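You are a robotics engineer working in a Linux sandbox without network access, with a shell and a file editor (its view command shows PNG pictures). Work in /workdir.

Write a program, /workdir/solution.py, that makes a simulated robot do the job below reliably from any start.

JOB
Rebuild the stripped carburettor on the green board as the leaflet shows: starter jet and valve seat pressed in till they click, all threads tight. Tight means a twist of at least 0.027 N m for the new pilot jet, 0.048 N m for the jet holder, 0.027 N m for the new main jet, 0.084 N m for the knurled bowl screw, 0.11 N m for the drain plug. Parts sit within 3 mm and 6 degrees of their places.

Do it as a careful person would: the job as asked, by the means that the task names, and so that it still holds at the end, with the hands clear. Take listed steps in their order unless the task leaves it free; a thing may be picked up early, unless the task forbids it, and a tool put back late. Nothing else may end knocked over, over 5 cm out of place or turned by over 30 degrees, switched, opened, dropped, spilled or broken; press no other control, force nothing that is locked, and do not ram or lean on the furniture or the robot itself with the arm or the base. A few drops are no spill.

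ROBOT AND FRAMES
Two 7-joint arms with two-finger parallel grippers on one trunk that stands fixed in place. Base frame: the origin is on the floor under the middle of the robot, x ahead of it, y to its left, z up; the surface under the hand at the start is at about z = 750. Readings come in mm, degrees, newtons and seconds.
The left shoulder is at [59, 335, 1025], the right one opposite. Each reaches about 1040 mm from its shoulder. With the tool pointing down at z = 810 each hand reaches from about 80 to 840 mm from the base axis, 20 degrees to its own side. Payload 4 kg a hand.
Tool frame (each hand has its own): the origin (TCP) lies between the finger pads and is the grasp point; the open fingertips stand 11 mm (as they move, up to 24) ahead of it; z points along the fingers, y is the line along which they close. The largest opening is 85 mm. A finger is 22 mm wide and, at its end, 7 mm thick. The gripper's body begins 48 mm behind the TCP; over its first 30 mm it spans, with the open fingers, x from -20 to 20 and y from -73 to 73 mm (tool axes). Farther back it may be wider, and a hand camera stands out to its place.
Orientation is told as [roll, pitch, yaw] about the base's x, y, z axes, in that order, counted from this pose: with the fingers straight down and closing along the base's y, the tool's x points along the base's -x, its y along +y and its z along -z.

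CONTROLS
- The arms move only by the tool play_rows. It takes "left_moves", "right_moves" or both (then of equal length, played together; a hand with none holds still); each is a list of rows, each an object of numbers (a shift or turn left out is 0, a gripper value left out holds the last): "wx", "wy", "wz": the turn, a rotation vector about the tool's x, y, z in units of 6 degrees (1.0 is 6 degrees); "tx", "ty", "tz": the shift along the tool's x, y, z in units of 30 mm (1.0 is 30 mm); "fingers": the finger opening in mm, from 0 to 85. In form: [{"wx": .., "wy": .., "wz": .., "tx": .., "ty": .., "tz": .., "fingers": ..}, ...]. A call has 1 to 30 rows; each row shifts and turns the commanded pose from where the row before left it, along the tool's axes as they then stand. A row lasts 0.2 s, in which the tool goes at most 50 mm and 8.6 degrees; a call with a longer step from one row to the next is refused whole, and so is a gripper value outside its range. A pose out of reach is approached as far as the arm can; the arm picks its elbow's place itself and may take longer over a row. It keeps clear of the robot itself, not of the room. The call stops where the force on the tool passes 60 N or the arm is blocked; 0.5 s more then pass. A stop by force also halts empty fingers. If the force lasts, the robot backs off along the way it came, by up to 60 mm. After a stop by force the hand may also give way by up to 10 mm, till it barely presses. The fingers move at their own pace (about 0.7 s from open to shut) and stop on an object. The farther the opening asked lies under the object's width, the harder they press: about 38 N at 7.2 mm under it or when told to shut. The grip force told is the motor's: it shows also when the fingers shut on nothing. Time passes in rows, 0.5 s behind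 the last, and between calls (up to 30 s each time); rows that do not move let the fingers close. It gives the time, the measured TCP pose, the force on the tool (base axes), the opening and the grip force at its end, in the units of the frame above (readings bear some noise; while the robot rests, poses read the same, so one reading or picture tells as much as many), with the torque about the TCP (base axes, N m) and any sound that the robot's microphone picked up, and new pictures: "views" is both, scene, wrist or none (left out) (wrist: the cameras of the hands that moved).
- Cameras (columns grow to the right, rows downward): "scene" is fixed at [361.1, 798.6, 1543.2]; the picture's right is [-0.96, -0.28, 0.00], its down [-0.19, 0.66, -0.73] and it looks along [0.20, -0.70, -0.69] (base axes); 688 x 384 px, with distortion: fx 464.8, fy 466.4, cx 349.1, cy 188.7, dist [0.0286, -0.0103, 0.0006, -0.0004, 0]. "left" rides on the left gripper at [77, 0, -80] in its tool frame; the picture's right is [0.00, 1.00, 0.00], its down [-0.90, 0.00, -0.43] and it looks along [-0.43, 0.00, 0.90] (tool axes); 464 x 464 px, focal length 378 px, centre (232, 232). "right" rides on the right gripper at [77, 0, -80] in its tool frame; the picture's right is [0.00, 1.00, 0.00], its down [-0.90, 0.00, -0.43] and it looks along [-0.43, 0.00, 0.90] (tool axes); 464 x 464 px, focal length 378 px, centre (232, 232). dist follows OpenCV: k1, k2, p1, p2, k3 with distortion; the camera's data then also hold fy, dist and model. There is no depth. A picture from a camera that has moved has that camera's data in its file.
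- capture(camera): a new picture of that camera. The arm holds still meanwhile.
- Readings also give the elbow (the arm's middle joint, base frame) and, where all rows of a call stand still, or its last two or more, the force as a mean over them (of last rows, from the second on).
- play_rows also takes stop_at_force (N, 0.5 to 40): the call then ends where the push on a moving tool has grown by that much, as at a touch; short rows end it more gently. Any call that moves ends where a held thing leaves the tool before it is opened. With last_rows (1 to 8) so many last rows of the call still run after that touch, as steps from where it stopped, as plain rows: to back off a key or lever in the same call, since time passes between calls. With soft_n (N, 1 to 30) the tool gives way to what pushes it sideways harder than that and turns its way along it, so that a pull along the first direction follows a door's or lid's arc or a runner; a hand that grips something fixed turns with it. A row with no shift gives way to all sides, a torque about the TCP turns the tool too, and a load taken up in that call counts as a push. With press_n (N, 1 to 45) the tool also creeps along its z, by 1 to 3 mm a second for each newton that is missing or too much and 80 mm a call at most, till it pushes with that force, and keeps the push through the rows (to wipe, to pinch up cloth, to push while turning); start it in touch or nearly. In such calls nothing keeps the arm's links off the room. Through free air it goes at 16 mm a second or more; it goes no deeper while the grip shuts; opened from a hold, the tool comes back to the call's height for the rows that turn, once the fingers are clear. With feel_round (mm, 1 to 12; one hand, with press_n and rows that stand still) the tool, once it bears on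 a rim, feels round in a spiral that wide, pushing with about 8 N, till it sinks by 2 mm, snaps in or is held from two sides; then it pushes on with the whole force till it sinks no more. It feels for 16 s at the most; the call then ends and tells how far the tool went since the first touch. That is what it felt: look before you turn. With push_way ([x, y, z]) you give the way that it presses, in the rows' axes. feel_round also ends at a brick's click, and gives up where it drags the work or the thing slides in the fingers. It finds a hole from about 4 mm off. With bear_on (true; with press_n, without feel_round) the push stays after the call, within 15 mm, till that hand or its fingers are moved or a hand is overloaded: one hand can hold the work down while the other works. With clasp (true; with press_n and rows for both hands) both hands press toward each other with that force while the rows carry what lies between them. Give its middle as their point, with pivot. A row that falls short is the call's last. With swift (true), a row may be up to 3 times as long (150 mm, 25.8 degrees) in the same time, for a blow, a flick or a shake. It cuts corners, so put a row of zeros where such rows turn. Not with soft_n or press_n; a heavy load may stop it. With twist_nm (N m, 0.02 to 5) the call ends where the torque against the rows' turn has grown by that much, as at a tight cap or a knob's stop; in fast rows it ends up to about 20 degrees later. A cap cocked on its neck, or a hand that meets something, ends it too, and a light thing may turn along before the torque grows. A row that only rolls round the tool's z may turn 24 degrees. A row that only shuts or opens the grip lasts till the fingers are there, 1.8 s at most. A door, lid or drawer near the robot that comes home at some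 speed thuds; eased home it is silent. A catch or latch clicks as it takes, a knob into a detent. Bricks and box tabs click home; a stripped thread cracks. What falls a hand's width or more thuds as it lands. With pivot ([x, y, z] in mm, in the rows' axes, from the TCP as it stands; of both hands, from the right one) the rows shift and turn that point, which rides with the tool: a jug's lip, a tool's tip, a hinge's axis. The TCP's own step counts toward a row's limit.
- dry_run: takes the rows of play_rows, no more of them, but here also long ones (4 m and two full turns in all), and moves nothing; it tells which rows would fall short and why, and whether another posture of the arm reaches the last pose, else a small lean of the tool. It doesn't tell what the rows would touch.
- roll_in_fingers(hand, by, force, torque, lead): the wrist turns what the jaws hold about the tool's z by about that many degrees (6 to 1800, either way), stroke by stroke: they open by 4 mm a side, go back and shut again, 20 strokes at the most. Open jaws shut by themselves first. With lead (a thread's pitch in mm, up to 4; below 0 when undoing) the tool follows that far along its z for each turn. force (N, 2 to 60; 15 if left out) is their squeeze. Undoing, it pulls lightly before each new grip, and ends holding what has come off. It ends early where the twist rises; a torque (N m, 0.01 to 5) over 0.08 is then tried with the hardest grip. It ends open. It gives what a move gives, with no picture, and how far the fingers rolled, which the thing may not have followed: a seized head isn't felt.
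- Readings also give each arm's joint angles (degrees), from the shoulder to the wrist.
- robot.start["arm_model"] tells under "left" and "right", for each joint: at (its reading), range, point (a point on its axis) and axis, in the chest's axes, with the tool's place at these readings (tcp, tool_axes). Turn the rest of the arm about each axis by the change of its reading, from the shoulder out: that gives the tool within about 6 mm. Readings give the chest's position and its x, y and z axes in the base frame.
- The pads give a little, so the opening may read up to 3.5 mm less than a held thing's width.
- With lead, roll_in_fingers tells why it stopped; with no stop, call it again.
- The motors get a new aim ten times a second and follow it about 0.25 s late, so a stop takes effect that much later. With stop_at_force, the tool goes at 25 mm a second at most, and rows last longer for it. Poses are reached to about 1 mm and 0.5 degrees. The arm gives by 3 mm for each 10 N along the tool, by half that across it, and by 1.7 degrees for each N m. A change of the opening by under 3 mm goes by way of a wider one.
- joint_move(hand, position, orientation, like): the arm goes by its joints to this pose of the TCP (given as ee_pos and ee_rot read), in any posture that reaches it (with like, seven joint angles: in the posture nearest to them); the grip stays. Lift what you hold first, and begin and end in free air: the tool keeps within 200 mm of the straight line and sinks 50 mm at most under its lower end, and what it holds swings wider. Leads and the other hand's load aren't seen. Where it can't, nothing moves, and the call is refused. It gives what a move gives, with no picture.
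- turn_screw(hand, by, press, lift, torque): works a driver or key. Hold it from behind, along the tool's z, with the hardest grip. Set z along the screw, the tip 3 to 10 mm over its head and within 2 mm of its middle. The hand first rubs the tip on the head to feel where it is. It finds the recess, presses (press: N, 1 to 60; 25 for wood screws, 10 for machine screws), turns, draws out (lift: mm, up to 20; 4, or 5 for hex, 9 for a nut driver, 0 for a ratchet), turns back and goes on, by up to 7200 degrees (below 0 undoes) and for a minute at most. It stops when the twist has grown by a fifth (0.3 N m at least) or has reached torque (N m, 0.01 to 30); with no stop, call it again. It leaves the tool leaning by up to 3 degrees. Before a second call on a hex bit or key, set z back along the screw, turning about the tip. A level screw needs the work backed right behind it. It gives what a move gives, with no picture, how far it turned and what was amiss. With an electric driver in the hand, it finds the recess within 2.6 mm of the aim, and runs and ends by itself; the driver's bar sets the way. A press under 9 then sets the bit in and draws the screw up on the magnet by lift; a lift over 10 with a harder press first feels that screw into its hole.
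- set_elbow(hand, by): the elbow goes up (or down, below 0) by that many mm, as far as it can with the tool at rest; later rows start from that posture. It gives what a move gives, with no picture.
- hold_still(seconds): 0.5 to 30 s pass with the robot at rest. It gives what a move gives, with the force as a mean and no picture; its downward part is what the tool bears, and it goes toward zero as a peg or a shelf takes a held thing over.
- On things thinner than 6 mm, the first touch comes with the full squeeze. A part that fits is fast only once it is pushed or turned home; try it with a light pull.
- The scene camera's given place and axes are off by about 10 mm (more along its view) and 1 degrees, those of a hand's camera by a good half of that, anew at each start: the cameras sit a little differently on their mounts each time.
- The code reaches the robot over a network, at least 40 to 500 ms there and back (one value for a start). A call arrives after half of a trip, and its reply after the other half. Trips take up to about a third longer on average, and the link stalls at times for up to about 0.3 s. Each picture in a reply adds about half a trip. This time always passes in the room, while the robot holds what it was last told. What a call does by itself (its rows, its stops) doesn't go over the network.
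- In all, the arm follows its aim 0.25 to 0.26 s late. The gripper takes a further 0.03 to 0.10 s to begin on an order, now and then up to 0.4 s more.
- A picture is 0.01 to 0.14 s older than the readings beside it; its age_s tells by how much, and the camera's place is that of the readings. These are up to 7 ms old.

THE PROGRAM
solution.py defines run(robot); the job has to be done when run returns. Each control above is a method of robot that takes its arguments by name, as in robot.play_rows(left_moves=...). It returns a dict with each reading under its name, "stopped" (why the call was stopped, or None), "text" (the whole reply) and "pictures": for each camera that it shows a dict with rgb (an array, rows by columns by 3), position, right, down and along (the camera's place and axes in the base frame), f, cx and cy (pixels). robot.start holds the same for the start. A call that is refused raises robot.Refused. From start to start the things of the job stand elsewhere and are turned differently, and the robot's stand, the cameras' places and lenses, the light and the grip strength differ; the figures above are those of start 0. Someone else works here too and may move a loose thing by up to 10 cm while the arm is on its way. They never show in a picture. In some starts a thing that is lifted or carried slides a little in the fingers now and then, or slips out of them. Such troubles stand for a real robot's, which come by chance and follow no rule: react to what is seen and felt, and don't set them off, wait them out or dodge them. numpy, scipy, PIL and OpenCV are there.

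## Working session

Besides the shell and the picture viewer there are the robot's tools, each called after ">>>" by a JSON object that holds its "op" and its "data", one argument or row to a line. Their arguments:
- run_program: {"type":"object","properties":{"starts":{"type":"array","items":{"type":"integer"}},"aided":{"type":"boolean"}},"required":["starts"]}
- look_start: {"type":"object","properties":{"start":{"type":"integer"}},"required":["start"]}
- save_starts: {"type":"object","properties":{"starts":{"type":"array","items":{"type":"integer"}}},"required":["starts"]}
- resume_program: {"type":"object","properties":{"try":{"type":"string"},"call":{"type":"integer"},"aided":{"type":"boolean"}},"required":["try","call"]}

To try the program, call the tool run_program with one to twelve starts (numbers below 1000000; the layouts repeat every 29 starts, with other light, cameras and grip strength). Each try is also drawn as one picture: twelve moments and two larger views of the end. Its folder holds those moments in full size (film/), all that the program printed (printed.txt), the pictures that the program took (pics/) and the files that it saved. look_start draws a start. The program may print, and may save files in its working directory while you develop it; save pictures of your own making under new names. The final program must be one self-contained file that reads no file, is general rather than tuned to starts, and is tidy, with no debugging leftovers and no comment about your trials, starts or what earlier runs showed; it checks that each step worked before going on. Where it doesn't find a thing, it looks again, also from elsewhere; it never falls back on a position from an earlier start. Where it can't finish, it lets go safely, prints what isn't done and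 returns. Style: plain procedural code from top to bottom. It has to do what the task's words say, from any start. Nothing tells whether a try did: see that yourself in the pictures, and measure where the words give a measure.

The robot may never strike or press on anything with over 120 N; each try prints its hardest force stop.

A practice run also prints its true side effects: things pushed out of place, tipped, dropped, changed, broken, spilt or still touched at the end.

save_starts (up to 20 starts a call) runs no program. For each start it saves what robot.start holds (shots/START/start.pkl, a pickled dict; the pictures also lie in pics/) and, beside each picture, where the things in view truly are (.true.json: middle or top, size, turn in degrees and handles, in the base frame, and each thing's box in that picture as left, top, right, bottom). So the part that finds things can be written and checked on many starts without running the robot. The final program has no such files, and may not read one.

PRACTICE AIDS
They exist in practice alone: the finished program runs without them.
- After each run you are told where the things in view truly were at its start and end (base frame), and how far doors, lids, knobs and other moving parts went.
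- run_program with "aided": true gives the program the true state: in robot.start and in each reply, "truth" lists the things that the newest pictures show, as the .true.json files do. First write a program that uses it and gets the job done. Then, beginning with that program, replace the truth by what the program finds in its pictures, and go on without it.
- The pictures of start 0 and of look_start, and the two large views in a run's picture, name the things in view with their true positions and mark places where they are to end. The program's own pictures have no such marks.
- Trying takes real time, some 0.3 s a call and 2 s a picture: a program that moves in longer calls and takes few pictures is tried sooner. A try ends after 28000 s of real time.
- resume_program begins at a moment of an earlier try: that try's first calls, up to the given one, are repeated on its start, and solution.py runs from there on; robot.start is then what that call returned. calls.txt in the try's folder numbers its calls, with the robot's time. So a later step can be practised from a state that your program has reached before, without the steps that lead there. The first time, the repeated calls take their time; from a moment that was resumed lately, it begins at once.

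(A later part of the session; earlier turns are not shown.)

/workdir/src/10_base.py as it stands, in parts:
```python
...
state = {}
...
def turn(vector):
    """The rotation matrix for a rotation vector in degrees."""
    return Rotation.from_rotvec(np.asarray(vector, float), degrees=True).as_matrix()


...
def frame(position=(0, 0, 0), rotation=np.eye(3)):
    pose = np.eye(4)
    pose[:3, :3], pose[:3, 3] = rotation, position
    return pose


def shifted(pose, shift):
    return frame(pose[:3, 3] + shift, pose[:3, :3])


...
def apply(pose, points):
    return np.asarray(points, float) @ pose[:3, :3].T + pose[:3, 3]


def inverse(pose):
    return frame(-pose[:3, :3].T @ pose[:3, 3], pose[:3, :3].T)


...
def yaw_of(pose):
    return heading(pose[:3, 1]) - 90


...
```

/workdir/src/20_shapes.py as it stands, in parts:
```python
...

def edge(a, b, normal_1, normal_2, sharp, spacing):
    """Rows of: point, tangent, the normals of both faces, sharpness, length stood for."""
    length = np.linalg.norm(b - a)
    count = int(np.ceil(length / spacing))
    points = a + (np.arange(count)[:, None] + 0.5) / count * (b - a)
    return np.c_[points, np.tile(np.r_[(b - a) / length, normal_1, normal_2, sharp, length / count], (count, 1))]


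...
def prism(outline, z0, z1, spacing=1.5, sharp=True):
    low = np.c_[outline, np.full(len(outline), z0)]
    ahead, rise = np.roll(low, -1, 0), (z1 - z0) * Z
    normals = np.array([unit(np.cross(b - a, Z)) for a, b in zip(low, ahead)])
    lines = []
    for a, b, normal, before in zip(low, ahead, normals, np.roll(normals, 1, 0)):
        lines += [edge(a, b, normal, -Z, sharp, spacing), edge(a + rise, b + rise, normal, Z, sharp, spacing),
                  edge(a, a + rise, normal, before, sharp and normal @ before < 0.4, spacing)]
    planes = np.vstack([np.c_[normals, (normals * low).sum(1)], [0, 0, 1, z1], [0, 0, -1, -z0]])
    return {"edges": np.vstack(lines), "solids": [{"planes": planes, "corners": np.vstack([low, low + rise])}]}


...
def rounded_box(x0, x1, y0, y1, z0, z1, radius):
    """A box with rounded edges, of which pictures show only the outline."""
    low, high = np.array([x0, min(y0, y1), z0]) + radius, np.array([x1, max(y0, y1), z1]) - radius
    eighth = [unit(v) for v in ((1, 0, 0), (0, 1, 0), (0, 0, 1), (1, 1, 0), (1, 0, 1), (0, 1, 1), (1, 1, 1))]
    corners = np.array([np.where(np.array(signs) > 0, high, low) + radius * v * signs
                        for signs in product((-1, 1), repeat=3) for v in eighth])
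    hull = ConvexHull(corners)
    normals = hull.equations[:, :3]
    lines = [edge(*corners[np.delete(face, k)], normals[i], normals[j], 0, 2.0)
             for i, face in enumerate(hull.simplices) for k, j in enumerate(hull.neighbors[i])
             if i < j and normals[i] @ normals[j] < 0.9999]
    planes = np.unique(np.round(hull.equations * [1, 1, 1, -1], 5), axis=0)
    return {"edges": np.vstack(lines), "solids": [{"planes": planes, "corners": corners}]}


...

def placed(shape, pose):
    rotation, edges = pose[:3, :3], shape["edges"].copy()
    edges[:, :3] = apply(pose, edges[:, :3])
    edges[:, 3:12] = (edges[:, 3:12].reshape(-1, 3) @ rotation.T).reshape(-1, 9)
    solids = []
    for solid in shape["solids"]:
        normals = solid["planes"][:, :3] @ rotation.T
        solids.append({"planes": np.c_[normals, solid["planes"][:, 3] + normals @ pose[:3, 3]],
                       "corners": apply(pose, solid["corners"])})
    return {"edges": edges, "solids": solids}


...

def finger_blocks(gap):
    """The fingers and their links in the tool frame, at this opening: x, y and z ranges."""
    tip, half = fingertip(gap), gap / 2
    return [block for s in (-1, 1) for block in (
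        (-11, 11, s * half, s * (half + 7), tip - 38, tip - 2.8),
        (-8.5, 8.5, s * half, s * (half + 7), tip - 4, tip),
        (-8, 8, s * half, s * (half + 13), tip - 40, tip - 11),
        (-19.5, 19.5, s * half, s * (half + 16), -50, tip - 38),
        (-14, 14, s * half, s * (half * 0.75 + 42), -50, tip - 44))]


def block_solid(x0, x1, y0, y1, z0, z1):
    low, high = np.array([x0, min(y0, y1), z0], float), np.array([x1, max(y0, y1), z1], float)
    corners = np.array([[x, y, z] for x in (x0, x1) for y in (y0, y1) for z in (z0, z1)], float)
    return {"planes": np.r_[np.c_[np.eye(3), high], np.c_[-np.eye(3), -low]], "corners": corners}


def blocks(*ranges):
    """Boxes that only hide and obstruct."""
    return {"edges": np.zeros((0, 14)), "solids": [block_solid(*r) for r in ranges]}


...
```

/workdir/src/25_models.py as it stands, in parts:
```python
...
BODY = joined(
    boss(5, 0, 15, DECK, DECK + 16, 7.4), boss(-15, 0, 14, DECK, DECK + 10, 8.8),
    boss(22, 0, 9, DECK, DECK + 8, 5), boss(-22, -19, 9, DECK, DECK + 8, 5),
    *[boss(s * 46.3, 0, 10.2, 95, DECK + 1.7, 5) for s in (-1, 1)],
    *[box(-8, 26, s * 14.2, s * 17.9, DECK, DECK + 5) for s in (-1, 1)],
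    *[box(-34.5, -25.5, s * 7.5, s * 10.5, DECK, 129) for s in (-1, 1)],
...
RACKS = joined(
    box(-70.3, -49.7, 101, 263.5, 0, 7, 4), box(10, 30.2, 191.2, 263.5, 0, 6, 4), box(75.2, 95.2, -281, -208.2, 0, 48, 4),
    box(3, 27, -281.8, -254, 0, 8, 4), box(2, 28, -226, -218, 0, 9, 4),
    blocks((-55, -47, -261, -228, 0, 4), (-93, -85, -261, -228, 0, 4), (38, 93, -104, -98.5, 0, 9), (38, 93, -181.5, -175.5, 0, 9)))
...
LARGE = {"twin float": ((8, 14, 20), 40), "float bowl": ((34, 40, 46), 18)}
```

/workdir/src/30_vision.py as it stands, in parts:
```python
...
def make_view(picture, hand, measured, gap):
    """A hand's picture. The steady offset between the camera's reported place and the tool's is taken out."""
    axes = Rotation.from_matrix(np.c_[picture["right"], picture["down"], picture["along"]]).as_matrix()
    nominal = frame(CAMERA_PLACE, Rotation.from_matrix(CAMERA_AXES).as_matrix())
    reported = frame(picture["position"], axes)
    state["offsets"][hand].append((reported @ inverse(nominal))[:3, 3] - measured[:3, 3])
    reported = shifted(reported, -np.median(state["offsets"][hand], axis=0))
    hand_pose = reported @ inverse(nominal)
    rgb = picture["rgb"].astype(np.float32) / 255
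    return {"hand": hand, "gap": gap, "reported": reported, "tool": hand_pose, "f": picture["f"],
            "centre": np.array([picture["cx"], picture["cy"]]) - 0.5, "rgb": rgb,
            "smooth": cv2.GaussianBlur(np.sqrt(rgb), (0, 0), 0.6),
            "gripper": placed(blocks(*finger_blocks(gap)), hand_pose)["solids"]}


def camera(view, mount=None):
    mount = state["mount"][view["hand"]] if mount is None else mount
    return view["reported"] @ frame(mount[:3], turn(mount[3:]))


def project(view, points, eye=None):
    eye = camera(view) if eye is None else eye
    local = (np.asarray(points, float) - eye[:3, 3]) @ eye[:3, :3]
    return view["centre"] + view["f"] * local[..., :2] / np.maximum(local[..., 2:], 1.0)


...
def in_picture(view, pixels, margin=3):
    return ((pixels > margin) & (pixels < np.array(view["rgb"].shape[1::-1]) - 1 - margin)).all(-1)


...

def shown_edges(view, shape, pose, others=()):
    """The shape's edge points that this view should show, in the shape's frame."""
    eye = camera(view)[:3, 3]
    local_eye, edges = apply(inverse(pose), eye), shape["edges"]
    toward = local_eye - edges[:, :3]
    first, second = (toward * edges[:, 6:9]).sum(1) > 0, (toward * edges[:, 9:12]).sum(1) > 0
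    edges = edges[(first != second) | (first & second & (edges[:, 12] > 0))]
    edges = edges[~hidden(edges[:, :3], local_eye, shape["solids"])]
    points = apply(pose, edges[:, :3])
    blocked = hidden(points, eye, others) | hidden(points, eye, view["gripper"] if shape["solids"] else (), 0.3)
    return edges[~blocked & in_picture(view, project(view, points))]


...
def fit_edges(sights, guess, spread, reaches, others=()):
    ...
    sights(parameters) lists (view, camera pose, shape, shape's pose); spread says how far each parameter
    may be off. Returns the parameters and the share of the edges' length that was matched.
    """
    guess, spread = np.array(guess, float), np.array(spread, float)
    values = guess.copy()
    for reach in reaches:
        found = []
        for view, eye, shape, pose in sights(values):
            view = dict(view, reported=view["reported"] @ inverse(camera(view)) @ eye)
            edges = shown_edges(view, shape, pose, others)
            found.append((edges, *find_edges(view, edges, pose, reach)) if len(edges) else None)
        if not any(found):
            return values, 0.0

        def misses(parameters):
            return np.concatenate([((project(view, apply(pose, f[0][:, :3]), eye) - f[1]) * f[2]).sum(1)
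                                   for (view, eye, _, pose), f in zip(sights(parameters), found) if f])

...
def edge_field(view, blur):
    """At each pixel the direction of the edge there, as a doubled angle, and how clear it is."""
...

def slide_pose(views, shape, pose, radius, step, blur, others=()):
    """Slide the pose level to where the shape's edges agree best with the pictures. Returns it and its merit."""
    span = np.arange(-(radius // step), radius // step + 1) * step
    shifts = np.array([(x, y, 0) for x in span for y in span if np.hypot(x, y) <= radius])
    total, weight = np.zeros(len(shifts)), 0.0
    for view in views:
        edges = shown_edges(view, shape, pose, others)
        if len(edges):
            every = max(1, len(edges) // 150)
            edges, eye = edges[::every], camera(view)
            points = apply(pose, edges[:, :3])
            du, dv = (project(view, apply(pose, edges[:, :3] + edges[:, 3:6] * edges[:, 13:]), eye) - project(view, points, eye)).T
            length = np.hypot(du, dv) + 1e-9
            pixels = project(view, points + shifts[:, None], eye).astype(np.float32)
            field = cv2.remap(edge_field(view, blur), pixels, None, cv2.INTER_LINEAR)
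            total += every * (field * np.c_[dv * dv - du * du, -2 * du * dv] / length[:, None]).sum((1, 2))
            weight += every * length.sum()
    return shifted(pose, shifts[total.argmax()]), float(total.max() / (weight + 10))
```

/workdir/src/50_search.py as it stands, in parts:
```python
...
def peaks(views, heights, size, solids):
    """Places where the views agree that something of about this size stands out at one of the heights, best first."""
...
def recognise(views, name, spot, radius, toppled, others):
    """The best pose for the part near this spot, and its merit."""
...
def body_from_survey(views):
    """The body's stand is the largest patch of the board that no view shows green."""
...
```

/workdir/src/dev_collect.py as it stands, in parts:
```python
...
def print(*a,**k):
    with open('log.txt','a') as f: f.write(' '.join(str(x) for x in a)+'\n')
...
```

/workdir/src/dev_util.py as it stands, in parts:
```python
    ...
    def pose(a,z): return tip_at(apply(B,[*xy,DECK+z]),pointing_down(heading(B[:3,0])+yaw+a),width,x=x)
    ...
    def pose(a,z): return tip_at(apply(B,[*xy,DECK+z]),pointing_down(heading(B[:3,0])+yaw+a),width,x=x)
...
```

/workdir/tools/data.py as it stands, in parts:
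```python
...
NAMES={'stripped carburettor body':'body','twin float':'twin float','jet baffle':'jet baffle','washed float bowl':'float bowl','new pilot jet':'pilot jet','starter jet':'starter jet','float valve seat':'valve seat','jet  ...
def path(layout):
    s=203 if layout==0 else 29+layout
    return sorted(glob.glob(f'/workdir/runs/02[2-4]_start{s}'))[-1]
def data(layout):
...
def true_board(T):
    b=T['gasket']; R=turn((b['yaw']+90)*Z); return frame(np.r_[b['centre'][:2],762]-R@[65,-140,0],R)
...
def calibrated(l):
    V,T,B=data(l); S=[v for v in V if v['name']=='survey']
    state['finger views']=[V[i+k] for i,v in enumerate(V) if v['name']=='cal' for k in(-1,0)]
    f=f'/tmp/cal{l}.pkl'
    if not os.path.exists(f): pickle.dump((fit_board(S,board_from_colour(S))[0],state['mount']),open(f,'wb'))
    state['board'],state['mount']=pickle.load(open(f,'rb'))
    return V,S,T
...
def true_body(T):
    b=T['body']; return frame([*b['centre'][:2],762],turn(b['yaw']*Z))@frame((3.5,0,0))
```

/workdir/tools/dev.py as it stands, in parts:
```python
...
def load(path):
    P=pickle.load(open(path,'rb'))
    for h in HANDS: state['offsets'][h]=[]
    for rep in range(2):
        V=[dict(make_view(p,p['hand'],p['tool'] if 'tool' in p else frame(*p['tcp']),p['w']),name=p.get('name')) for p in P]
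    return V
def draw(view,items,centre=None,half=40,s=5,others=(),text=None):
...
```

```bash
cd /workdir; cat src/dev_util.py src/dev_x.py
```

```text
import pickle, time
np.set_printoptions(suppress=True, precision=2, linewidth=200)
PICS=[]
def print(*a,**k):
    with open('log.txt','a') as f: f.write(' '.join(str(x) for x in a)+'\n')
def snap(hand,name=''):
    p=call('capture',camera=hand)['pictures'][hand]
    v=make_view(p,hand,tool(hand),opening(hand))
    PICS.append(dict(p,tool=tool(hand),hand=hand,w=opening(hand),name=name))
    pickle.dump(PICS,open('pics.pkl','wb'))
    return v
def say(tag,hand,r=None,ref=np.eye(4),text=False):
    T=inverse(ref)@tool(hand); n=state['now']
    tip=apply(T,fingertip(opening(hand))*Z)
    print(tag,'tip',tip,'tilt %.1f yaw %.1f'%(angle_between(T[:3,2],-Z),yaw_of(T)),'w',opening(hand),'g',n[hand+'_grip_force'],'F',force(hand),'M',n[hand+'_torque'],'t',n['t'],'| stop:',r and r['stopped'] and r['stopped'].split('; the commanded')[0].split('hand): ')[-1])
    if r:
        known=('_ee_','contact_force','_torque','gripper_width','grip_force','joint angles','_elbow','chest','mean force','joints allow','stopped in')
        extra={k:v for k,v in r.items() if k not in('t','text','pictures','stopped','truth') and not any(s in k for s in known)}
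        if extra: print('    ',extra)
        if text: print('    TEXT',[l for l in r['text'].split('\n') if not l.startswith(('left_','right_','chest','t:'))])
def setup0(robot):
    begin(robot)
    state['mount']['left']=np.array([2.3,2.8,-0.1,0.27,-0.43,-0.06]); state['mount']['right']=np.array([5.2,1.1,-2.4,0.27,0.11,-0.2])
    state['body']=frame((510.7,-25.6,762.1),turn(150*Z))
def settle(hand,goal,tol=0.5,tries=4,verbose=False):
    for k in range(tries):
        e=goal[:3,3]-tool(hand)[:3,3]; a=np.linalg.norm(turn_of(goal[:3,:3].T@tool(hand)[:3,:3]))
        if verbose: print('   settle',e,round(a,2))
        if np.linalg.norm(e)<tol and a<0.5: break
        move(hand,goal)
def grip(hand,w,n=4):
    return play(hand,[row(fingers=w)]*n)
def tip_at(point,R,gap,x=0):
    return frame(np.array(point)-R@[x,0,fingertip(gap)],R)
def aim(point,yaw,dist=150,lean=0):
    R=pointing_down(yaw,lean)
    return frame(np.array(point)-R@(CAMERA_PLACE+dist*CAMERA_AXES[:,2]),R)
def locate(hand,name,xy,yaws,z=762,spin=0,h=10):
    vs=[]
    for k,y in enumerate(yaws):
        g=tip_at([*xy,z+h+35],pointing_down(y),30)
        (travel if k==0 else move)(hand,g,fingers=30); vs.append(snap(hand,name))
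    p,m=fit_pose(vs,SHAPES[name],frame([*xy,z],turn(spin*Z)),[2,2,.3,.01,.01,20])
    print(name,p[:3,3],yaw_of(p),m)
    return p
def in_hand(hand,name,rel):
    v=snap(hand,name+' held')
    p,m=fit_pose([v],SHAPES[name],v['tool']@rel,[1,1,.3,2,2,10],(4,3,2,1.5))
    r=inverse(v['tool'])@p
    print('held',r[:3,3],r[:3,2],'was',rel[:3,3],round(m,2))
    return r

def pick(h,name,p,yaw,tipz,x=0,width=7,shut=0,extra=12,rel_only=False):
    R=pointing_down(yaw)
    g=tip_at(apply(p,[0,0,tipz]),R,width,x=x)
    move(h,shifted(g,12*Z),fingers=width+extra); settle(h,shifted(g,12*Z),.7,2)
    move(h,g); settle(h,g,.6,3)
    r=grip(h,shut); say('shut',h,r,p)
    rel=inverse(tool(h))@p
    move(h,shifted(g,40*Z))
    return in_hand(h,name,rel)
def over(h,rel,mouth,yaw,gap=3):
    B=state['body']; R=pointing_down(heading(B[:3,0])+yaw)
    g=frame(apply(B,mouth)+gap*Z-R@rel[:3,3],R)
    travel(h,shifted(g,30*Z)); settle(h,shifted(g,30*Z),.7,2); move(h,g); settle(h,g,.6,3); foot('over',h,rel)
def foot(tag,h,rel,r=None,text=False):
    say(tag,h,r,state['body'],text); print('      foot',apply(inverse(state['body'])@tool(h),rel[:3,3])-DECK*Z)
def measure(h,name,xyz,yaws,spin=0,H=45):
    B=state['body']; vs=[]
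    for y in yaws:
        g=tip_at(apply(B,[xyz[0],xyz[1],DECK+H]),pointing_down(heading(B[:3,0])+y),30)
        move(h,g,fingers=30); vs.append(snap(h,name))
    B2,m=fit_pose(vs,BODY,B,[2,2,.5,.1,.1,2])
    res=[fit_pose(vs,SHAPES[name],B2@frame(np.array(xyz)+(DECK+dz)*Z,turn(spin*Z)),[.5,.5,3,.01,.01,20],others=placed(BODY,B2)['solids']) for dz in(-3,0,3)]
    p,m2=max(res,key=lambda r:r[1]); q=inverse(B2)@p
    print('measure',name,q[:3,3]-DECK*Z,'yaw %.0f'%yaw_of(q),round(m2,2),'body',(inverse(B)@B2)[:3,3],round(m,2))
    state['body']=B2
    return q

def roll(h,xy,tipz,yaw,width,**kw):
    B=state['body']
    g=tip_at(apply(B,[*xy,DECK+tipz]),pointing_down(heading(B[:3,0])+yaw),width)
    move(h,shifted(g,12*Z),fingers=width+8); settle(h,shifted(g,12*Z),.7,2); move(h,g); settle(h,g,.5,4); say('at',h,ref=shifted(B,DECK*Z))
    r=call('roll_in_fingers',hand=h,**kw); say('rolled',h,r,shifted(B,DECK*Z),True)
    move(h,shifted(tool(h),20*Z))
def mz(h,n=8):
    return np.mean([play(h,[row()])[h+'_torque'][2] for _ in range(n)])
def trace(h,xy,tipz,yaw,width,shut,steps,n=8):
    B=state['body']
    g=tip_at(apply(B,[*xy,DECK+tipz]),pointing_down(heading(B[:3,0])+yaw),width)
    move(h,shifted(g,12*Z),fingers=width+8); settle(h,shifted(g,12*Z),.7,2); move(h,g); settle(h,g,.5,4); say('at',h,ref=shifted(B,DECK*Z))
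    print('free %.3f'%mz(h,16)); r=grip(h,shut); say('shut',h,r,shifted(B,DECK*Z)); print('held %.3f'%mz(h,n))
    for s in steps:
        r=play(h,[row(rotation=(0,0,s))]); m=mz(h,n); print(s,'yaw %.1f Mz %.3f'%(yaw_of(inverse(B)@tool(h)),m),force(h),r.get('heard'),opening(h))
    snap(h,'turned')
    grip(h,width+8); move(h,shifted(tool(h),20*Z))
_call=call
def call(name,**a):
    t0=time.time(); s0=state['now']['t']; r=_call(name,**a)
    with open('times.txt','a') as f: f.write('%s %.2f %.2f\n'%(name,time.time()-t0,state['now']['t']-s0))
    if r.get('heard'): print('      HEARD',r['heard'],r.get('t'))
    return r
def touch(h,point,yaw,w=0,tag='',ref=None,f=3):
    B=state['body'] if ref is None else ref
    g=tip_at(apply(B,point),pointing_down(heading(B[:3,0])+yaw),w)
    travel(h,shifted(g,20*Z),fingers=w); settle(h,shifted(g,20*Z),.7,2); move(h,shifted(g,4*Z)); settle(h,shifted(g,4*Z),.5,3)
    r=play(h,[row((0,0,.7))]*20,stop_at_force=f); r=call('hold_still',seconds=1); say('touch '+tag,h,None,B)
    move(h,shifted(tool(h),25*Z))
def strokes(h,xy,tipz,yaw,width,squeeze,half,x,count,lead=0,n=6,limit=.03):
    B=state['body']
    def pose(a,z): return tip_at(apply(B,[*xy,DECK+z]),pointing_down(heading(B[:3,0])+yaw+a),width,x=x)
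    g=pose(half,tipz)
    move(h,shifted(g,15*Z),fingers=width+6); settle(h,shifted(g,15*Z),.7,2); move(h,g)
    k=int(np.ceil(2*half/8))
    for i in range(count):
        settle(h,pose(half,tipz-i*lead),.6,3)
        grip(h,width-squeeze,3); w=opening(h); gf=state['now'][h+'_grip_force']; f0=force(h)
        r=play(h,[row(rotation=(0,0,2*half/k))]*k,pivot=[x,0,0]); m=mz(h,n)
        print(i,'w',w,opening(h),'g',gf,'Mz %.3f'%m,f0,force(h),r['stopped'])
        grip(h,width+5,2)
        if abs(m)>limit: break
        play(h,[row(rotation=(0,0,-2*half/k))]*k,pivot=[x,0,0])
    move(h,shifted(tool(h),20*Z))
def fine(h,xy,tipz,yaw,width,squeeze,half,x,count,step=6,n=6):
    B=state['body']
    def pose(a,z): return tip_at(apply(B,[*xy,DECK+z]),pointing_down(heading(B[:3,0])+yaw+a),width,x=x)
    g=pose(half,tipz)
    move(h,shifted(g,15*Z),fingers=width+6); settle(h,shifted(g,15*Z),.7,2); move(h,g)
    k=int(np.ceil(2*half/step))
    for i in range(count):
        settle(h,pose(half,tipz),.6,3)
        grip(h,width-squeeze,3); w=opening(h); gf=state['now'][h+'_grip_force']; out=[]
        for j in range(k):
            r=play(h,[row(rotation=(0,0,2*half/k))],pivot=[x,0,0]); m=mz(h,n); f=(tool(h)[:3,:3].T@force(h))
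            out.append('%.0f(%.1f)'%(1000*(m+x*f[1]/1000*-1*-1),f[1]))
        print(i,'w',w,opening(h),'g',gf,' '.join(out))
        grip(h,width+5,2)
        play(h,[row(rotation=(0,0,-2*half/10))]*10,pivot=[x,0,0])
    move(h,shifted(tool(h),20*Z))
def refit(h,yaws,xy=(0,0),H=50):
    B=state['body']; vs=[]
    for k,y in enumerate(yaws):
        g=tip_at(apply(B,[*xy,DECK+H]),pointing_down(heading(B[:3,0])+y),10)
        (move if k else travel)(h,g); vs.append(snap(h,'body'))
    B2,m=fit_pose(vs,BODY,B,[3,3,.1,.05,.05,3],(8,5,3,2,1.5)); print('body',(inverse(B)@B2)[:3,3],'%.1f'%yaw_of(inverse(B)@B2),round(m,2)); state['body']=B2
def DB(): return shifted(state['body'],DECK*Z)
def rif(h,**kw):
    r=call('roll_in_fingers',hand=h,**kw); say('rolled %s'%kw,h,r,DB())
    return r
def calib(h):
    g=aim([560,60*SIDE[h],762],0 if h=='left' else 0,260); vs=[]
    move(h,g,fingers=85); vs.append(snap(h,'cal')); grip(h,20,1); vs.append(snap(h,'cal'))
    m,match=mount_from_fingers(vs); state['mount'][h]=m; print('mount',m,round(match,2))
def setupx(robot,h):
    begin(robot); state['body']=frame((510.7,-25.6,762.1),turn(150*Z))
    park('right' if h=='left' else 'left'); calib(h)
def which(robot):
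    y=robot.start['left_ee_pos']
    return int(np.argmin([np.linalg.norm(np.subtract(y,k)) for k in ([421.8,182.9,1121.1],[427.5,169,1123.2],[440.9,131.1,1097.4],[447.7,105.3,1084.8],[361.1,105.2,1144.3],[421.8,183.2,1118.5],[429.5,164.5,1068.5])]))
def uyaw(h,point,u):
    return heading(np.array(point)-state['shoulder'][h])+u
def locate2(h,name,pose,yaws,top,spread=[3,3,.3,.01,.01,5],gap=30):
    vs=[]
    for k,y in enumerate(yaws):
        g=tip_at(pose[:3,3]+(top+35)*Z,pointing_down(y),gap)
        (travel if k==0 else move)(h,g,fingers=gap); vs.append(snap(h,name))
    p,m=fit_pose(vs,SHAPES[name],pose,spread,(8,5,3,2,1.5)); print(name,p[:3,3],'yaw %.1f tilt %.1f'%(yaw_of(p),angle_between(p[:3,2],Z)),round(m,2))
    return p
def goto(h,g,back=15,fingers=None,way=None):
    a=shifted(g,back*(Z if way is None else way))
    travel(h,a,fingers=fingers); settle(h,a,.7,2); move(h,g); settle(h,g,.6,2)
def take(h,name,p,g,width,extra=10):
    goto(h,g,25,width+extra,-g[:3,2]); r=grip(h,0,3); say('shut',h,r,p); rel=inverse(tool(h))@p
    move(h,shifted(g,45*Z)); say('up',h,None,p)
    return in_hand(h,name,rel)
def down(h,rel,mm,f=4,step=1.2):
    r=play(h,[row((0,0,step))]*int(mm/step),stop_at_force=f); foot('touch',h,rel,r); return r
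def fast(h,width,pitch,count,twist=None,sweep=300,press=None,shut=0):
    k=int(np.ceil(sweep/24)); kw={'twist_nm':twist} if twist else {}
    for i in range(count):
        y0=state['now'][h+'_joint angles'][6]
        r=play(h,[row(fingers=shut)]+[row((0,0,pitch*sweep/360/k),(0,0,sweep/k))]*k,**kw)
        d=abs(state['now'][h+'_joint angles'][6]-y0); say('stroke %d %.0f'%(i,d),h,r,DB())
        k2=max(1,int(np.ceil(d/24)))
        r2=play(h,[row(fingers=width+8)]+[row(rotation=(0,0,-d/k2))]*k2)
        if r['stopped']: return d
def thread_in(h,n,rel,mouth,gap=3):
    B=state['body']; m=apply(B,mouth); R=pointing_down(uyaw(h,m,335))
    goto(h,frame(m+gap*Z-R@rel[:3,3],R),25); foot('over',h,rel); snap(h,'over')
def fast(h,xy,floor,width,pitch,count,twist=None,period=60,press=0):
    """returns degrees turned"""
    total=0; kw={'twist_nm':twist} if twist else {}
    y00=yaw_of(tool(h)); out=[]
    for i in range(count):
        u0=present_wrist_turn(h); k=13; sweep=300
        r=play(h,[row(fingers=0)]+[row((0,0,(pitch*sweep/360+press)/k),(0,0,sweep/k))]*k,**kw)
        d=u0-present_wrist_turn(h); total+=d; T=inverse(DB())@tool(h); tip=apply(T,fingertip(width)*Z)
        out.append('%.0f w%.1f z%.1f Mz%.2f F%s%s'%(d,opening(h),tip[2],r[h+'_torque'][2],np.round(force(h)),' STOP' if r['stopped'] else ''))
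        grip(h,width*1.16+5,1)
        back=period*np.floor((345-present_wrist_turn(h))/period)
        g=tip_at(apply(state['body'],[*xy,DECK+max(floor,tip[2]-2)]),pointing_down(yaw_of(tool(h))+back),width)
        rows=rows_between(tool(h),frame(g[:3,3],turn(-back*Z)@g[:3,:3]),0,45); k=max(1,int(np.ceil(back/24)))
        play(h,rows+[row(rotation=(0,0,-back/k))]*k)
        if r['stopped']: break
    print('fast',twist,'total %.0f'%total,'; '.join(out))
    return total
def scan(h,xy,floor,width,twists,period=60,step=3):
    for tw in twists:
        u0=present_wrist_turn(h); r=play(h,[row(fingers=0)]+[row(rotation=(0,0,step))]*12,twist_nm=tw)
        d=u0-present_wrist_turn(h); m=r[h+'_torque'][2]; print('   scan',tw,'turned %.1f w %.1f Mz %.2f %.3f'%(d,opening(h),m,mz(h,3)),bool(r['stopped']))
        grip(h,width*1.16+5,1)

def e_threads(robot,twist):
    h='left'; setupx(robot,h); refit(h,(0,70))
    n='jet holder'
    p=locate(h,n,(643,-18),(70,160),spin=-62)
    rel=pick(h,n,p,178,12,width=10)
    thread_in(h,n,rel,[5,0,DECK+16]); down(h,rel,12,5)
    fast(h,(5,0),21,10,.75,10,twist)
    move(h,shifted(tool(h),25*Z)); measure(h,n,[5,0,9],(70,0))
    n='main jet'
    p=locate(h,n,(677,255),(70,160),spin=114)
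    rel=pick(h,n,p,174,6,width=8)
    thread_in(h,n,rel,[5,0,DECK+27.5]); down(h,rel,12,5)
    fast(h,(5,0),29.3,8,.7,10,twist)
    scan(h,(5,0),29.3,8,(.05,.08,.11,.14,.18,.25,.4))
    move(h,shifted(tool(h),25*Z)); measure(h,n,[5,0,23.5],(70,0),H=55)

def bowl_on(robot):
    h='right'; setupx(robot,h); refit(h,(0,70))
    n='float bowl'
    p=locate2(h,n,frame((484,-199,762),turn(60*Z)),(150,60),50,gap=70)
    rel=take(h,n,p,p@tip_at([0,0,20],pointing_down(0),58.4),58.4)
    B=state['body']; g=B@frame((0,0,DECK+2))@inverse(rel)
    goto(h,shifted(g,9*Z),35); down(h,rel,14,6)
    grip(h,66,2); move(h,shifted(tool(h),45*Z))
    return h,measure(h,n,[0,0,2],(70,0),H=85)[:3,3]

def e_screw(robot):
    h,bowl=bowl_on(robot)
    n='bowl screw'
    p=locate2(h,n,frame((675,-262,764)),(90,180),59)
    rel=take(h,n,p,p@tip_at([0,0,50.5],pointing_down(90),12.7),12.7); move(h,shifted(tool(h),90*Z))
    B=state['body']; m=apply(B,[46.4,0,DECK+40.5]); R=pointing_down(uyaw(h,m,335)); g=frame(m+3*Z-R@rel[:3,3],R)
    travel(h,shifted(g,10*Z),height=1020); settle(h,shifted(g,10*Z),.7,2); move(h,g); settle(h,g,.5,3); foot('over',h,rel)
    down(h,rel,12,5,2); grip(h,20,2); snap(h,'dropped')
    g=tip_at(apply(B,[46.4,0,DECK+49]),R,12.7); move(h,g); settle(h,g,.5,2); snap(h,'at')
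    fast(h,(46.4,0),43,12.7,.7,14,.07,10)
    scan(h,(46.4,0),43,12.7,(.08,.1,.12,.14,.18,.25))
    move(h,shifted(tool(h),30*Z)); measure(h,n,[46.4,0,-7],(70,0),H=85)
    roll(h,(46.4,0),43,heading(m-state['shoulder'][h])+250-150,12.7,by=90,torque=.11,lead=.1)
    measure(h,n,[46.4,0,-7],(70,0),H=85)

def e_plug(robot):
    h,bowl=bowl_on(robot)
    n='drain plug'
    p=locate2(h,n,frame((583,-335,762),turn(-56*Z)),(94,184),18,[2,2,.3,.01,.01,20])
    rel=take(h,n,p,p@tip_at([0,0,10.5],pointing_down(240),13.7),13.7)
    thread_in(h,n,rel,bowl+[0,0,46.4]); down(h,rel,14,5)
    fast(h,bowl[:2],52,13.7,1,10,.08)
    scan(h,bowl[:2],52,13.7,(.1,.12,.15,.18,.25,.4))
    move(h,shifted(tool(h),30*Z)); measure(h,n,bowl+[0,0,40-DECK],(70,0),H=90)

def e_collar(robot):
    h='right'; setupx(robot,h); refit(h,(0,70)); B=state['body']
    n='intake collar'
    p=locate2(h,n,frame((521,-285,787),turn(90*X)),(60,120),30,[3,3,1,3,3,8],60)
    axis=p[:3,2]*np.sign(p[1,2])
    R=pointing_down(heading(axis),0); R=turn(25*np.cross(axis,Z)*-1)@R
    rel=take(h,n,p,tip_at(p[:3,3]+7*R[:,2],R,49.5),49.5)
    B=state['body']; c=apply(B,[60.9,0,BARREL_Z]); R=pointing_down(heading(-B[:3,0])); R=turn(25*np.cross(-B[:3,0],Z)*-1)@R
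    g=frame(c-R@rel[:3,3],R); out=B[:3,0]; print('stretch',stretch(h,g),wrist_turn(h,g))
    goto(h,shifted(g,18*out),15,way=out); snap(h,'before'); foot('before',h,rel)
    for k in range(8):
        r=play(h,[row(R.T@-out*3)]+[row()]*3); print(k,(apply(inverse(B)@tool(h),rel[:3,3])),B[:3,:3].T@force(h),r['stopped'])
    snap(h,'on')
    grip(h,58,2); move(h,shifted(tool(h),-50*R[:,2])); vs=[snap(h,'after')]
    move(h,aim(c,heading(out)+180-70,200)); vs.append(snap(h,'after'))
    B2,m=fit_pose(vs,BODY,B,[3,3,.1,.05,.05,3],(12,8,5,3,2,1.5))
    p,m=fit_pose(vs,SHAPES[n],B2@frame((60.9,0,BARREL_Z-1),turn(90*Y)),[2,2,2,4,4,4],(12,8,5,3,2,1.5)); q=inverse(B2)@p; print('collar',q[:3,3],q[:3,2],m,(inverse(B)@B2)[:3,3])

def run(robot):
    [None,e_screw,lambda r:e_threads(r,.07),lambda r:e_threads(r,.07),e_screw,e_plug,e_collar][which(robot)](robot)
```

View /workdir/start0/pics/000_scene.png

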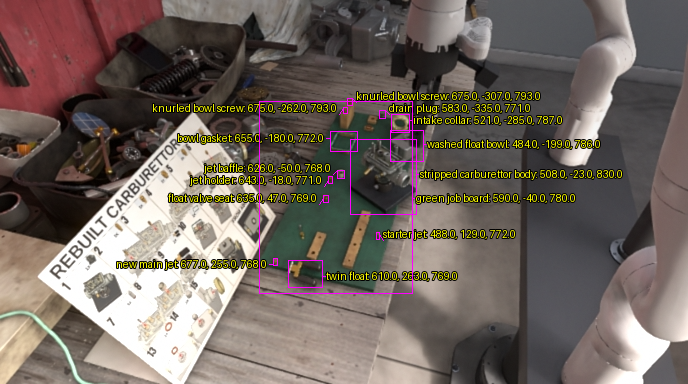

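```bash
cd /workdir; tail -n +9 /tmp/o0 /tmp/o1; cat > /tmp/b.py <<'E'
exec(open('/workdir/tools/data.py').read())
import pickle
TT={}
for l in range(29):
    d=pickle.load(open(path(l)+'/data.pkl','rb')); T={NAMES.get(k,k):t for k,t in d['truth'].items()}; B=true_board(T); TT[l]=(T,B,d['start']['chest position'])
    s='%2d B(%.0f,%.0f) '%(l,B[0,3],B[1,3])
    for n in ['body','starter jet','pilot jet','valve seat','jet holder','main jet','float needle','jet baffle','twin float','float bowl','drain plug']:
        t=T.get(n)
        if not t: s+=' %s?'%n[:4]; continue
        c=apply(inverse(B),t['centre']); s+=' %s%.0f,%.0f'%({'body':'B','starter jet':'st','pilot jet':'pi','valve seat':'se','jet holder':'ho','main jet':'ma','float needle':'ne','jet baffle':'ba','twin float':'fl','float bowl':'bo','drain plug':'pl'}[n],c[0],c[1])+('/%d'%t['yaw'] if n=='body' else '')+('T%d'%t['tilt'] if t['tilt']>3 else '')
    print(s)
pickle.dump(TT,open('/tmp/TT.pkl','wb'))
print(TT[0][0]['body'], [np.round(TT[l][2]) for l in range(0,29,4)])
E
python3 /tmp/b.py
```

```text
==> /tmp/o0 <==

==> /tmp/o1 <==
 0 B(590,-40)  B-82,17/150 st-102,169 pi58,213 se45,87 ho53,22 ma87,295 ne71,191 ba36,-10 fl20,303T22 bo-106,-159 pl-7,-295
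 1 B(590,-40)  B25,-4/-90 st-102,-34 pi19,113 se-132,-24 ho78,97 ma96,151 ne-128,-99 ba31,152 fl-105,131 bo-107,-331T13 pl72,-343
 2 B(640,-90)  B46,78/120 st-115,-126 pi-140,236 se-104,150 ho-60,-61 ma-91,-125 ne-67,81 ba-86,333 fl52,322T23 bo-34,-332T9 pl-74,-12
 3 B(640,10)  B25,-4/-90 st82,288 pi-34,312 se64,81 ho-121,283 ma-95,-142 ne-145,39 ba53,170 fl-120,128 bo-86,-7 pl-65,-113
 4 B(640,10)  B67,23/-12 st35,313 pi-55,324 se-61,0 ho-64,87 ma-145,-7 ne68,132 ba-33,295 fl87,291 bo-88,-141 pl-101,11
 5 B(590,110)  B61,77/98 st-118,-122 pi98,-25 se-25,298 ho-104,154 ma-29,258 ne-131,17 ba-91,95 fl-128,293T22 bo-32,-141 pl-123,-209
 6 B(640,10)  B-59,9/-121 st-102,255 pi43,-51 se-83,206 ho77,280 ma-154,-211 ne-75,307 ba51,127 fl68,187 bo-82,-327T10 pl5,-361
 7 B(590,60)  B87,2/-88 st-56,5 pi42,310 se-114,-9 ho-13,210 ma-12,275 ne-143,263 ba-110,227 fl-79,347 bo47,153 pl-121,-206
 8 B(640,-40)  B25,-4/-90 st-112,-77 pi-150,199 se-19,220 ho58,169 ma-123,312 ne56,138 ba90,198 fl-121,86 bo-98,-170 pl-110,-321
 9 B(640,-40)  B25,-4/-90 st97,322 pi-143,296T90 se-44,313 ho-123,-172 ma-156,-113T180 ne-137,46 ba-80,-25 fl75,128 bo-57,-157 pl47,-326
10 B(640,60)  B25,-4/-90 st92,153 pi-106,-28 se82,115 ho-30,236 ma-109,222 ne-76,286 ba-35,94 fl68,291 bo-77,-149 pl-137,-255
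11 B(640,10)  B25,-4/-90 st-66,76 pi100,69 se66,110 ho-97,223 ma-51,39 ne-21,256 ba-2,124 fl-120,25 bo-62,-155 pl-122,-324
12 B(590,10)  B25,-4/-90 st71,194 pi-155,82 se-72,296 ho-95,71 ma-106,-130 ne-60,-6 ba-138,156 fl51,349 bo-32,-141 pl36,-350
13 B(640,-40)  B67,15/116 st-145,24 pi34,314T90 se-7,163 ho-28,119 ma22,184 ne-56,278 ba0,365 fl101,228 bo-86,-94 pl-54,2
14 B(540,-40)  B51,-18/2 st-120,305 pi-82,32 se17,115 ho-30,172 ma23,90 ne-129,31T21 ba26,153 fl2,304T22 bo-108,-91 pl-14,-162
15 B(690,-90)  B25,-4/-90 st-99,219 pi54,109 se-106,104 ho-22,139 ma-94,-20 ne82,180 ba-141,214 fl-8,349 bo-32,-141 pl-45,-327
16 B(540,10)  B-58,-107/-161 st80,-75 pi-151,186 se-39,289 ho-114,92 ma85,-38 ne-114,-14 ba3,382 fl76,322T17 bo-79,-336T8 pl14,36
17 B(679,94)  B-67,15/-27 st67,118 pi77,340 se-18,117 ho37,145 ma-114,274 ne40,188 ba41,-9 fl-18,287 bo-106,-137 pl-59,-294
18 B(577,53)  B-48,14/-151 st62,42 pi86,-7 se87,66 ho82,346T90 ma-92,174 ne-4,327 ba-8,121 fl-120,-123 bo-32,-142 pl-65,-296
19 B(640,60)  B-50,13/-159 st-155,262 pi-54,309T90 se-113,279 ho-135,-136 ma97,17 ne-77,127 ba-93,225 fl83,71 bo34,-352 pl68,-11
20 B(640,-40)  B-73,8/-71 st31,283 pi-64,291 se-139,294 ho-83,332 ma85,157 ne96,-83 ba-26,313 fl81,53 bo-65,-331T11 pl-20,-256
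21 B(640,-90)  B3,-3/-7 st94,-30 pi-118,259 se-145,203T90 ho-29,88 ma-47,-194 ne87,149 ba-148,15 fl-125,328 bo-68,-329T14 pl-122,-214
22 B(640,110)  B79,10/-94 st-89,182 pi-99,330 se-91,244 ho-34,244 ma-140,195 ne-19,281 ba-26,314 fl82,165 bo-102,-4 pl-66,-112
23 B(590,-40)  B59,14/107 st-51,18 pi-135,-35 se-12,277 ho-92,191 ma-44,-97 ne-138,-5 ba9,366 fl-103,316T14 bo335,-148 pl55,-293
24 B(540,10)  B35,25/95 st-136,280 pi-79,187 se-146,90T90 ho80,257 ma-105,333 ne69,-81 ba1,291 fl-81,-21 bo-60,-106 pl6,-328
25 B(640,60)  B-51,13/-46 st65,86 pi28,126 se-21,271 ho62,349 ma28,170 ne-95,292 ba-32,168 fl95,239 bo-32,-141 pl-11,-317
26 B(640,60)  B35,16/26 st-8,122 pi-119,-12 se-84,193 ho-108,-70 ma-34,221 ne16,340 ba25,171 fl-35,315T17 bo-32,-141 pl-50,-342
27 B(540,60)  B-5,33/-176 st88,143 pi-106,152 se-31,330 ho-148,41 ma25,-50 ne-131,231 ba-95,346 fl-2,262 bo-91,-127 pl-79,-291
28 B(633,7)  B-29,25/-89 st21,166 pi50,268 se57,321T90 ho-93,-99 ma-37,-216 ne-117,-89 ba-19,202 fl-33,360 bo347,-133 pl113,-338
{'name': 'stripped carburettor body', 'centre': [508.0, -23.0, 830.0], 'size': [128.0, 110.0, 136.0], 'yaw': 150.0, 'tilt': 0, 'foot_top_z': [762.0, 898.0]} [array([  -0.,    0., 1025.]), array([   0.,   -0., 1025.]), array([  -0.,    0., 1025.]), array([  -0.,   -0., 1025.]), array([  -0.,   -0., 1025.]), array([  -0.,    0., 1025.]), array([  -0.,   -0., 1025.]), array([  -0.,   -0., 1025.])]
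```

```bash
cd /workdir; cat > /tmp/b.py <<'E'
exec(open('/workdir/tools/data.py').read())
for l in (23,28):
    d=pickle.load(open(path(l)+'/data.pkl','rb'))
    for k,t in d['truth'].items():
        if 'bowl' in k or k not in NAMES: print(l,k,t['centre'],t['size'],t.get('tilt'))
E
python3 /tmp/b.py; cat /tmp/o0 /tmp/o1 | sort -n | tail -n +17
```

```text
23 bowl gasket [655.0, -180.0, 772.0] [81.0, 59.0, 2.0] 0
23 washed float bowl [551.0, -360.0, 781.0] [102.0, 58.0, 47.0] 16
23 knurled bowl screw-260.0 [675.0, -262.0, 793.0] [13.0, 13.0, 59.0] 0
23 knurled bowl screw-310.0 [675.0, -307.0, 793.0] [13.0, 13.0, 59.0] 0
23 green job board [590.0, -40.0, 780.0] [600.0, 250.0, 60.0] 0
23 brake shoe [832.0, -154.0, 762.0] [107.0, 64.0, 25.0] 0
23 emery stick [894.0, -270.0, 753.0] [137.0, 35.0, 6.0] 0
23 fuel tap [774.0, -64.0, 763.0] [88.0, 36.0, 24.0] 12
16 body 7.3 0.4 m0.61 2s | float e0.5 t17/17 m0.57 #4 top1 bad0.35 64s |  bowl e0.4 t8/8 m0.59 #5 top1 bad0.35 19sTraceback (most recent call last):
  File "/tmp/b.py", line 5, in <module>
    if 'bowl' in k or k not in NAMES: print(l,k,t['centre'],t['size'],t.get('tilt'))
                                                            ~^^^^^^^^
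KeyError: 'size'
```

```bash
cd /workdir; kill -- -$(cat /tmp/bash_jobs.1000/ade861e3bfae/pid); cat /tmp/o0 /tmp/o1 | sort -n | tail -n +17
python3 - <<'E'
import re
p='/workdir/tools/data.py'; s=open(p).read()
s=s.replace("for k,t in d['truth'].items()}","for k,t in d['truth'].items() if k!='float bowl'}").replace("frame((3.5,0,0))","frame((-3.5,0,0))")
open(p,'w').write(s)
p='/workdir/src/20_shapes.py'; s=open(p).read()
s=s.replace('''def edge(a, b,''','''def convex(planes, corners):
    middle = (corners.min(0) + corners.max(0)) / 2
    return {"planes": planes, "corners": corners, "ball": np.r_[middle, np.linalg.norm(corners - middle, axis=1).max()]}


def edge(a, b,''',1)
s=s.replace('[{"planes": planes, "corners": np.vstack([low, low + rise])}]','[convex(planes, np.vstack([low, low + rise]))]')
s=s.replace('[{"planes": planes, "corners": corners}]','[convex(planes, corners)]')
s=s.replace('return {"planes": np.r_[np.c_[np.eye(3), high], np.c_[-np.eye(3), -low]], "corners": corners}','return convex(np.r_[np.c_[np.eye(3), high], np.c_[-np.eye(3), -low]], corners)')
a=s.index('def placed('); b=s.index('def finger_blocks')
s=s[:a]+'''def solids_at(shape, pose):
    solids = []
    for solid in shape["solids"]:
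        normals = solid["planes"][:, :3] @ pose[:3, :3].T
        planes = np.c_[normals, solid["planes"][:, 3] + normals @ pose[:3, 3]]
        solids.append(convex(planes, apply(pose, solid["corners"])))
    return solids


def placed(shape, pose):
    edges = shape["edges"].copy()
    edges[:, :3] = apply(pose, edges[:, :3])
    edges[:, 3:12] = (edges[:, 3:12].reshape(-1, 3) @ pose[:3, :3].T).reshape(-1, 9)
    return {"edges": edges, "solids": solids_at(shape, pose)}


def near_line(solids, start, end, distance):
    """Those solids that may come within this distance of the line."""
    balls, way = np.array([solid["ball"] for solid in solids]).reshape(-1, 4), end - start
    along = np.clip((balls[:, :3] - start) @ way / (way @ way + 1e-9), 0, 1)
    apart = np.linalg.norm(balls[:, :3] - start - along[:, None] * way, axis=1) - balls[:, 3]
    return [solids[i] for i in np.nonzero(apart < distance)[0]]


def hidden(points, eye, solids, margin=-0.2):
    """Which points have a solid between themselves and the eye."""
    result = np.zeros(len(points), bool)
    if not len(points) or not solids:
        return result
    middle = points.mean(0)
    for solid in near_line(solids, middle, eye, np.linalg.norm(points - middle, axis=1).max() + abs(margin)):
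        normals, offsets = solid["planes"][:, :3], solid["planes"][:, 3:] + margin
        outside = normals @ points.T - offsets
        rate = (normals @ eye)[:, None] - offsets - outside + 1e-9
        crossing = -outside / rate
        result |= np.where(rate < 0, crossing, 0).max(0).clip(0) < np.where(rate > 0, crossing, 1).min(0).clip(None, 1)
    return result


'''+s[b:]
open(p,'w').write(s)
p='/workdir/src/30_vision.py'; s=open(p).read()
s=s.replace('placed(blocks(*finger_blocks(gap)), hand_pose)["solids"]}','solids_at(blocks(*finger_blocks(gap)), hand_pose)}')
a=s.index('def camera('); b=s.index('def project(')
s=s[:a]+'''def camera(view, mount=None):
    mount = state["mount"][view["hand"]] if mount is None else mount
    if view.get("mount") is not mount:
        view.update(mount=mount, eye=view["reported"] @ frame(mount[:3], turn(mount[3:])))
    return view["eye"]


'''+s[b:]
s=s.replace('''def shown_edges(view, shape, pose, others=()):
    """The shape's edge points that this view should show, in the shape's frame."""''','''def shown_edges(view, shape, pose, others=(), most=1200):
    """The shape's edge points that this view should show, in the shape's frame."""''')
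s=s.replace('''    edges = edges[~hidden(edges[:, :3], local_eye''','''    every = len(edges) // most + 1
    edges = edges[::every] * ([1] * 13 + [every])
    edges = edges[~hidden(edges[:, :3], local_eye''')
s=s.replace('''            view = dict(view, reported=view["reported"] @ inverse(camera(view)) @ eye)
''','''            view = dict(view, mount=state["mount"][view["hand"]], eye=eye)
''')
a=s.index('def slide_pose(')
s=s[:a]+'''def slide_pose(views, shape, pose, radius, step, blur, others=(), most=120):
    """Slide the pose level to where the shape's edges agree best with the pictures. Returns it and its merit."""
    span = np.arange(-(radius // step), radius // step + 1) * step
    shifts = np.stack(np.meshgrid(span, span, [0]), -1).reshape(-1, 3)
    shifts = shifts[np.linalg.norm(shifts, axis=1) <= radius]
    total, weight = np.zeros(len(shifts)), 0.0
    for view in views:
        edges, eye = shown_edges(view, shape, pose, others, most), camera(view)
        if len(edges):
            points = apply(pose, edges[:, :3])
            du, dv = (project(view, apply(pose, edges[:, :3] + edges[:, 3:6] * edges[:, 13:])) - project(view, points)).T
            length = np.hypot(du, dv) + 1e-9
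            x, y, z = (np.float32((points - eye[:3, 3]) @ axis) + np.float32(shifts @ axis)[:, None] for axis in eye[:3, :3].T)
            u, v = (np.float32(view["f"]) * a / z + np.float32(c) for a, c in zip((x, y), view["centre"]))
            field = cv2.remap(edge_field(view, blur), u, v, cv2.INTER_LINEAR).reshape(len(shifts), -1)
            total += field @ np.float32(np.c_[dv * dv - du * du, -2 * du * dv] / length[:, None]).ravel()
            weight += length.sum()
    return shifted(pose, shifts[total.argmax()]), float(total.max() / (weight + 10))
'''
open(p,'w').write(s)
E
grep -n "camera(view, m" src/*.py | head; cat > /tmp/a.py <<'E'
exec(open('/workdir/tools/data.py').read())
import cProfile,pstats
V,S,T=calibrated(2)
print(state['mount'])
pr=cProfile.Profile(); pr.enable()
Bp,m=body_from_survey(S); e=inverse(true_body(T))@Bp; print(e[:3,3],yaw_of(e),m)
sol=placed(RACKS,state['board'])['solids']+placed(BODY,Bp)['solids']
n='twin float'; hs,size=LARGE[n]
P=peaks(S,hs,size,sol)[:12]
R=[(*recognise(S,n,p,32,top,sol),i,top) for i,(p,s) in enumerate(P) for top in (0,1)]
pr.disable(); pstats.Stats(pr).sort_stats('cumtime').print_stats(14)
ims=[draw(v,[(BODY,true_body(T))],half=150,s=1.5) for v in S if in_picture(v,project(v,true_body(T)[:3,3]+100*Z))]
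cv2.imwrite('/workdir/v/a.png',np.hstack(ims[:4]))
E
export OMP_NUM_THREADS=1 OPENBLAS_NUM_THREADS=1; python3 /tmp/a.py | cut -c1-150
```

```text
16 body 7.3 0.4 m0.61 2s | float e0.5 t17/17 m0.57 #4 top1 bad0.35 64s |  bowl e0.4 t8/8 m0.59 #5 top1 bad0.35 19s
17 body 8.1 -0.3 m0.57 3s | float e0.6 t2/0 m0.53 #2 top1 bad0.29 57s |  bowl e0.3 t0/0 m0.65 #0 top0 bad0.33 22s
18 body 7.4 -0.6 m0.55 6s | float e1.2 t1/0 m0.63 #4 top1 bad0.31 66s |  bowl e0.1 t0/0 m0.60 #2 top0 bad0.25 11s
19 body 7.4 -0.4 m0.62 2s | float e0.6 t0/0 m0.61 #2 top0 bad0.34 60s |  bowl e0.4 t0/0 m0.59 #1 top1 bad0.36 14s
20 body 7.4 -0.2 m0.56 3s | float e1.3 t1/0 m0.60 #1 top1 bad0.50 66s |  bowl e0.8 t11/11 m0.51 #3 top1 bad0.34 17s
21 body 7.4 0.2 m0.57 2s | float e0.6 t1/0 m0.57 #1 top1 bad0.35 51s |  bowl e0.3 t14/14 m0.57 #5 top1 bad0.33 17s
22 body 7.6 0.3 m0.57 2s | float e1.3 t0/0 m0.51 #2 top0 bad0.34 41s |  bowl e0.5 t0/0 m0.64 #0 top1 bad0.35 17s
23 body 7.5 0.0 m0.47 2s | float e1.2 t13/14 m0.59 #2 top1 bad0.32 53s |  bowl e412.0 t16/0 m0.47 #6 top1 bad0.47 14s
24 body 7.4 0.3 m0.56 2s | float e1.0 t1/0 m0.63 #2 top1 bad0.40 63s |  bowl e0.4 t0/0 m0.63 #0 top0 bad0.31 11s
25 body 7.7 0.7 m0.45 6s | float e1.9 t0/0 m0.52 #10 top0 bad0.46 55s |  bowl e0.2 t0/0 m0.54 #2 top0 bad0.24 12s
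src/30_vision.py:24:def camera(view, mount=None):
src/30_vision.py:140:    return [(view, camera(view, mount), FINGER_STRIP,
src/50_search.py:31:        return ([(view, camera(view, mounts[view["hand"]]), BOARD, pose) for view in views]
{'left': array([-1.31, -1.6 , -6.29, -0.48,  0.06, -0.36]), 'right': array([ 3.53, -2.21,  0.88, -0.17, -0.5 , -0.33])}
[ 9.7  23.26  0.08] -269.14377973622004 0.13793604035799217
         1960154 function calls (1960143 primitive calls) in 16.735 seconds

   Ordered by: cumulative time
   List reduced from 267 to 14 due to restriction <14>

   ncalls  tottime  percall  cumtime  percall filename:lineno(function)
       24    0.015    0.001   14.498    0.604 /workdir/src/50_search.py:149(recognise)
     1075    0.599    0.001   11.825    0.011 /workdir/src/30_vision.py:177(slide_pose)
     5558    1.063    0.000    8.359    0.002 /workdir/src/30_vision.py:57(shown_edges)
    16798    3.599    0.000    6.228    0.000 /workdir/src/20_shapes.py:108(hidden)
       29    0.000    0.000    3.770    0.130 {built-in method builtins.max}
       35    0.001    0.000    3.466    0.099 /workdir/src/30_vision.py:127(fit_pose)
       35    0.083    0.002    3.464    0.099 /workdir/src/30_vision.py:89(fit_edges)
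       81    0.000    0.000    3.446    0.043 /workdir/src/50_search.py:157(<genexpr>)
       31    0.001    0.000    3.445    0.111 /workdir/src/50_search.py:142(refine)
   185966    2.208    0.000    2.208    0.000 {method 'reduce' of 'numpy.ufunc' objects}
     5622    2.195    0.000    2.195    0.000 {remap}
      665    0.420    0.001    1.155    0.002 /workdir/src/30_vision.py:72(find_edges)
        1    0.031    0.031    1.148    1.148 /workdir/src/50_search.py:85(peaks)
        1    0.001    0.001    1.086    1.086 /workdir/src/50_search.py:161(body_from_survey)
```

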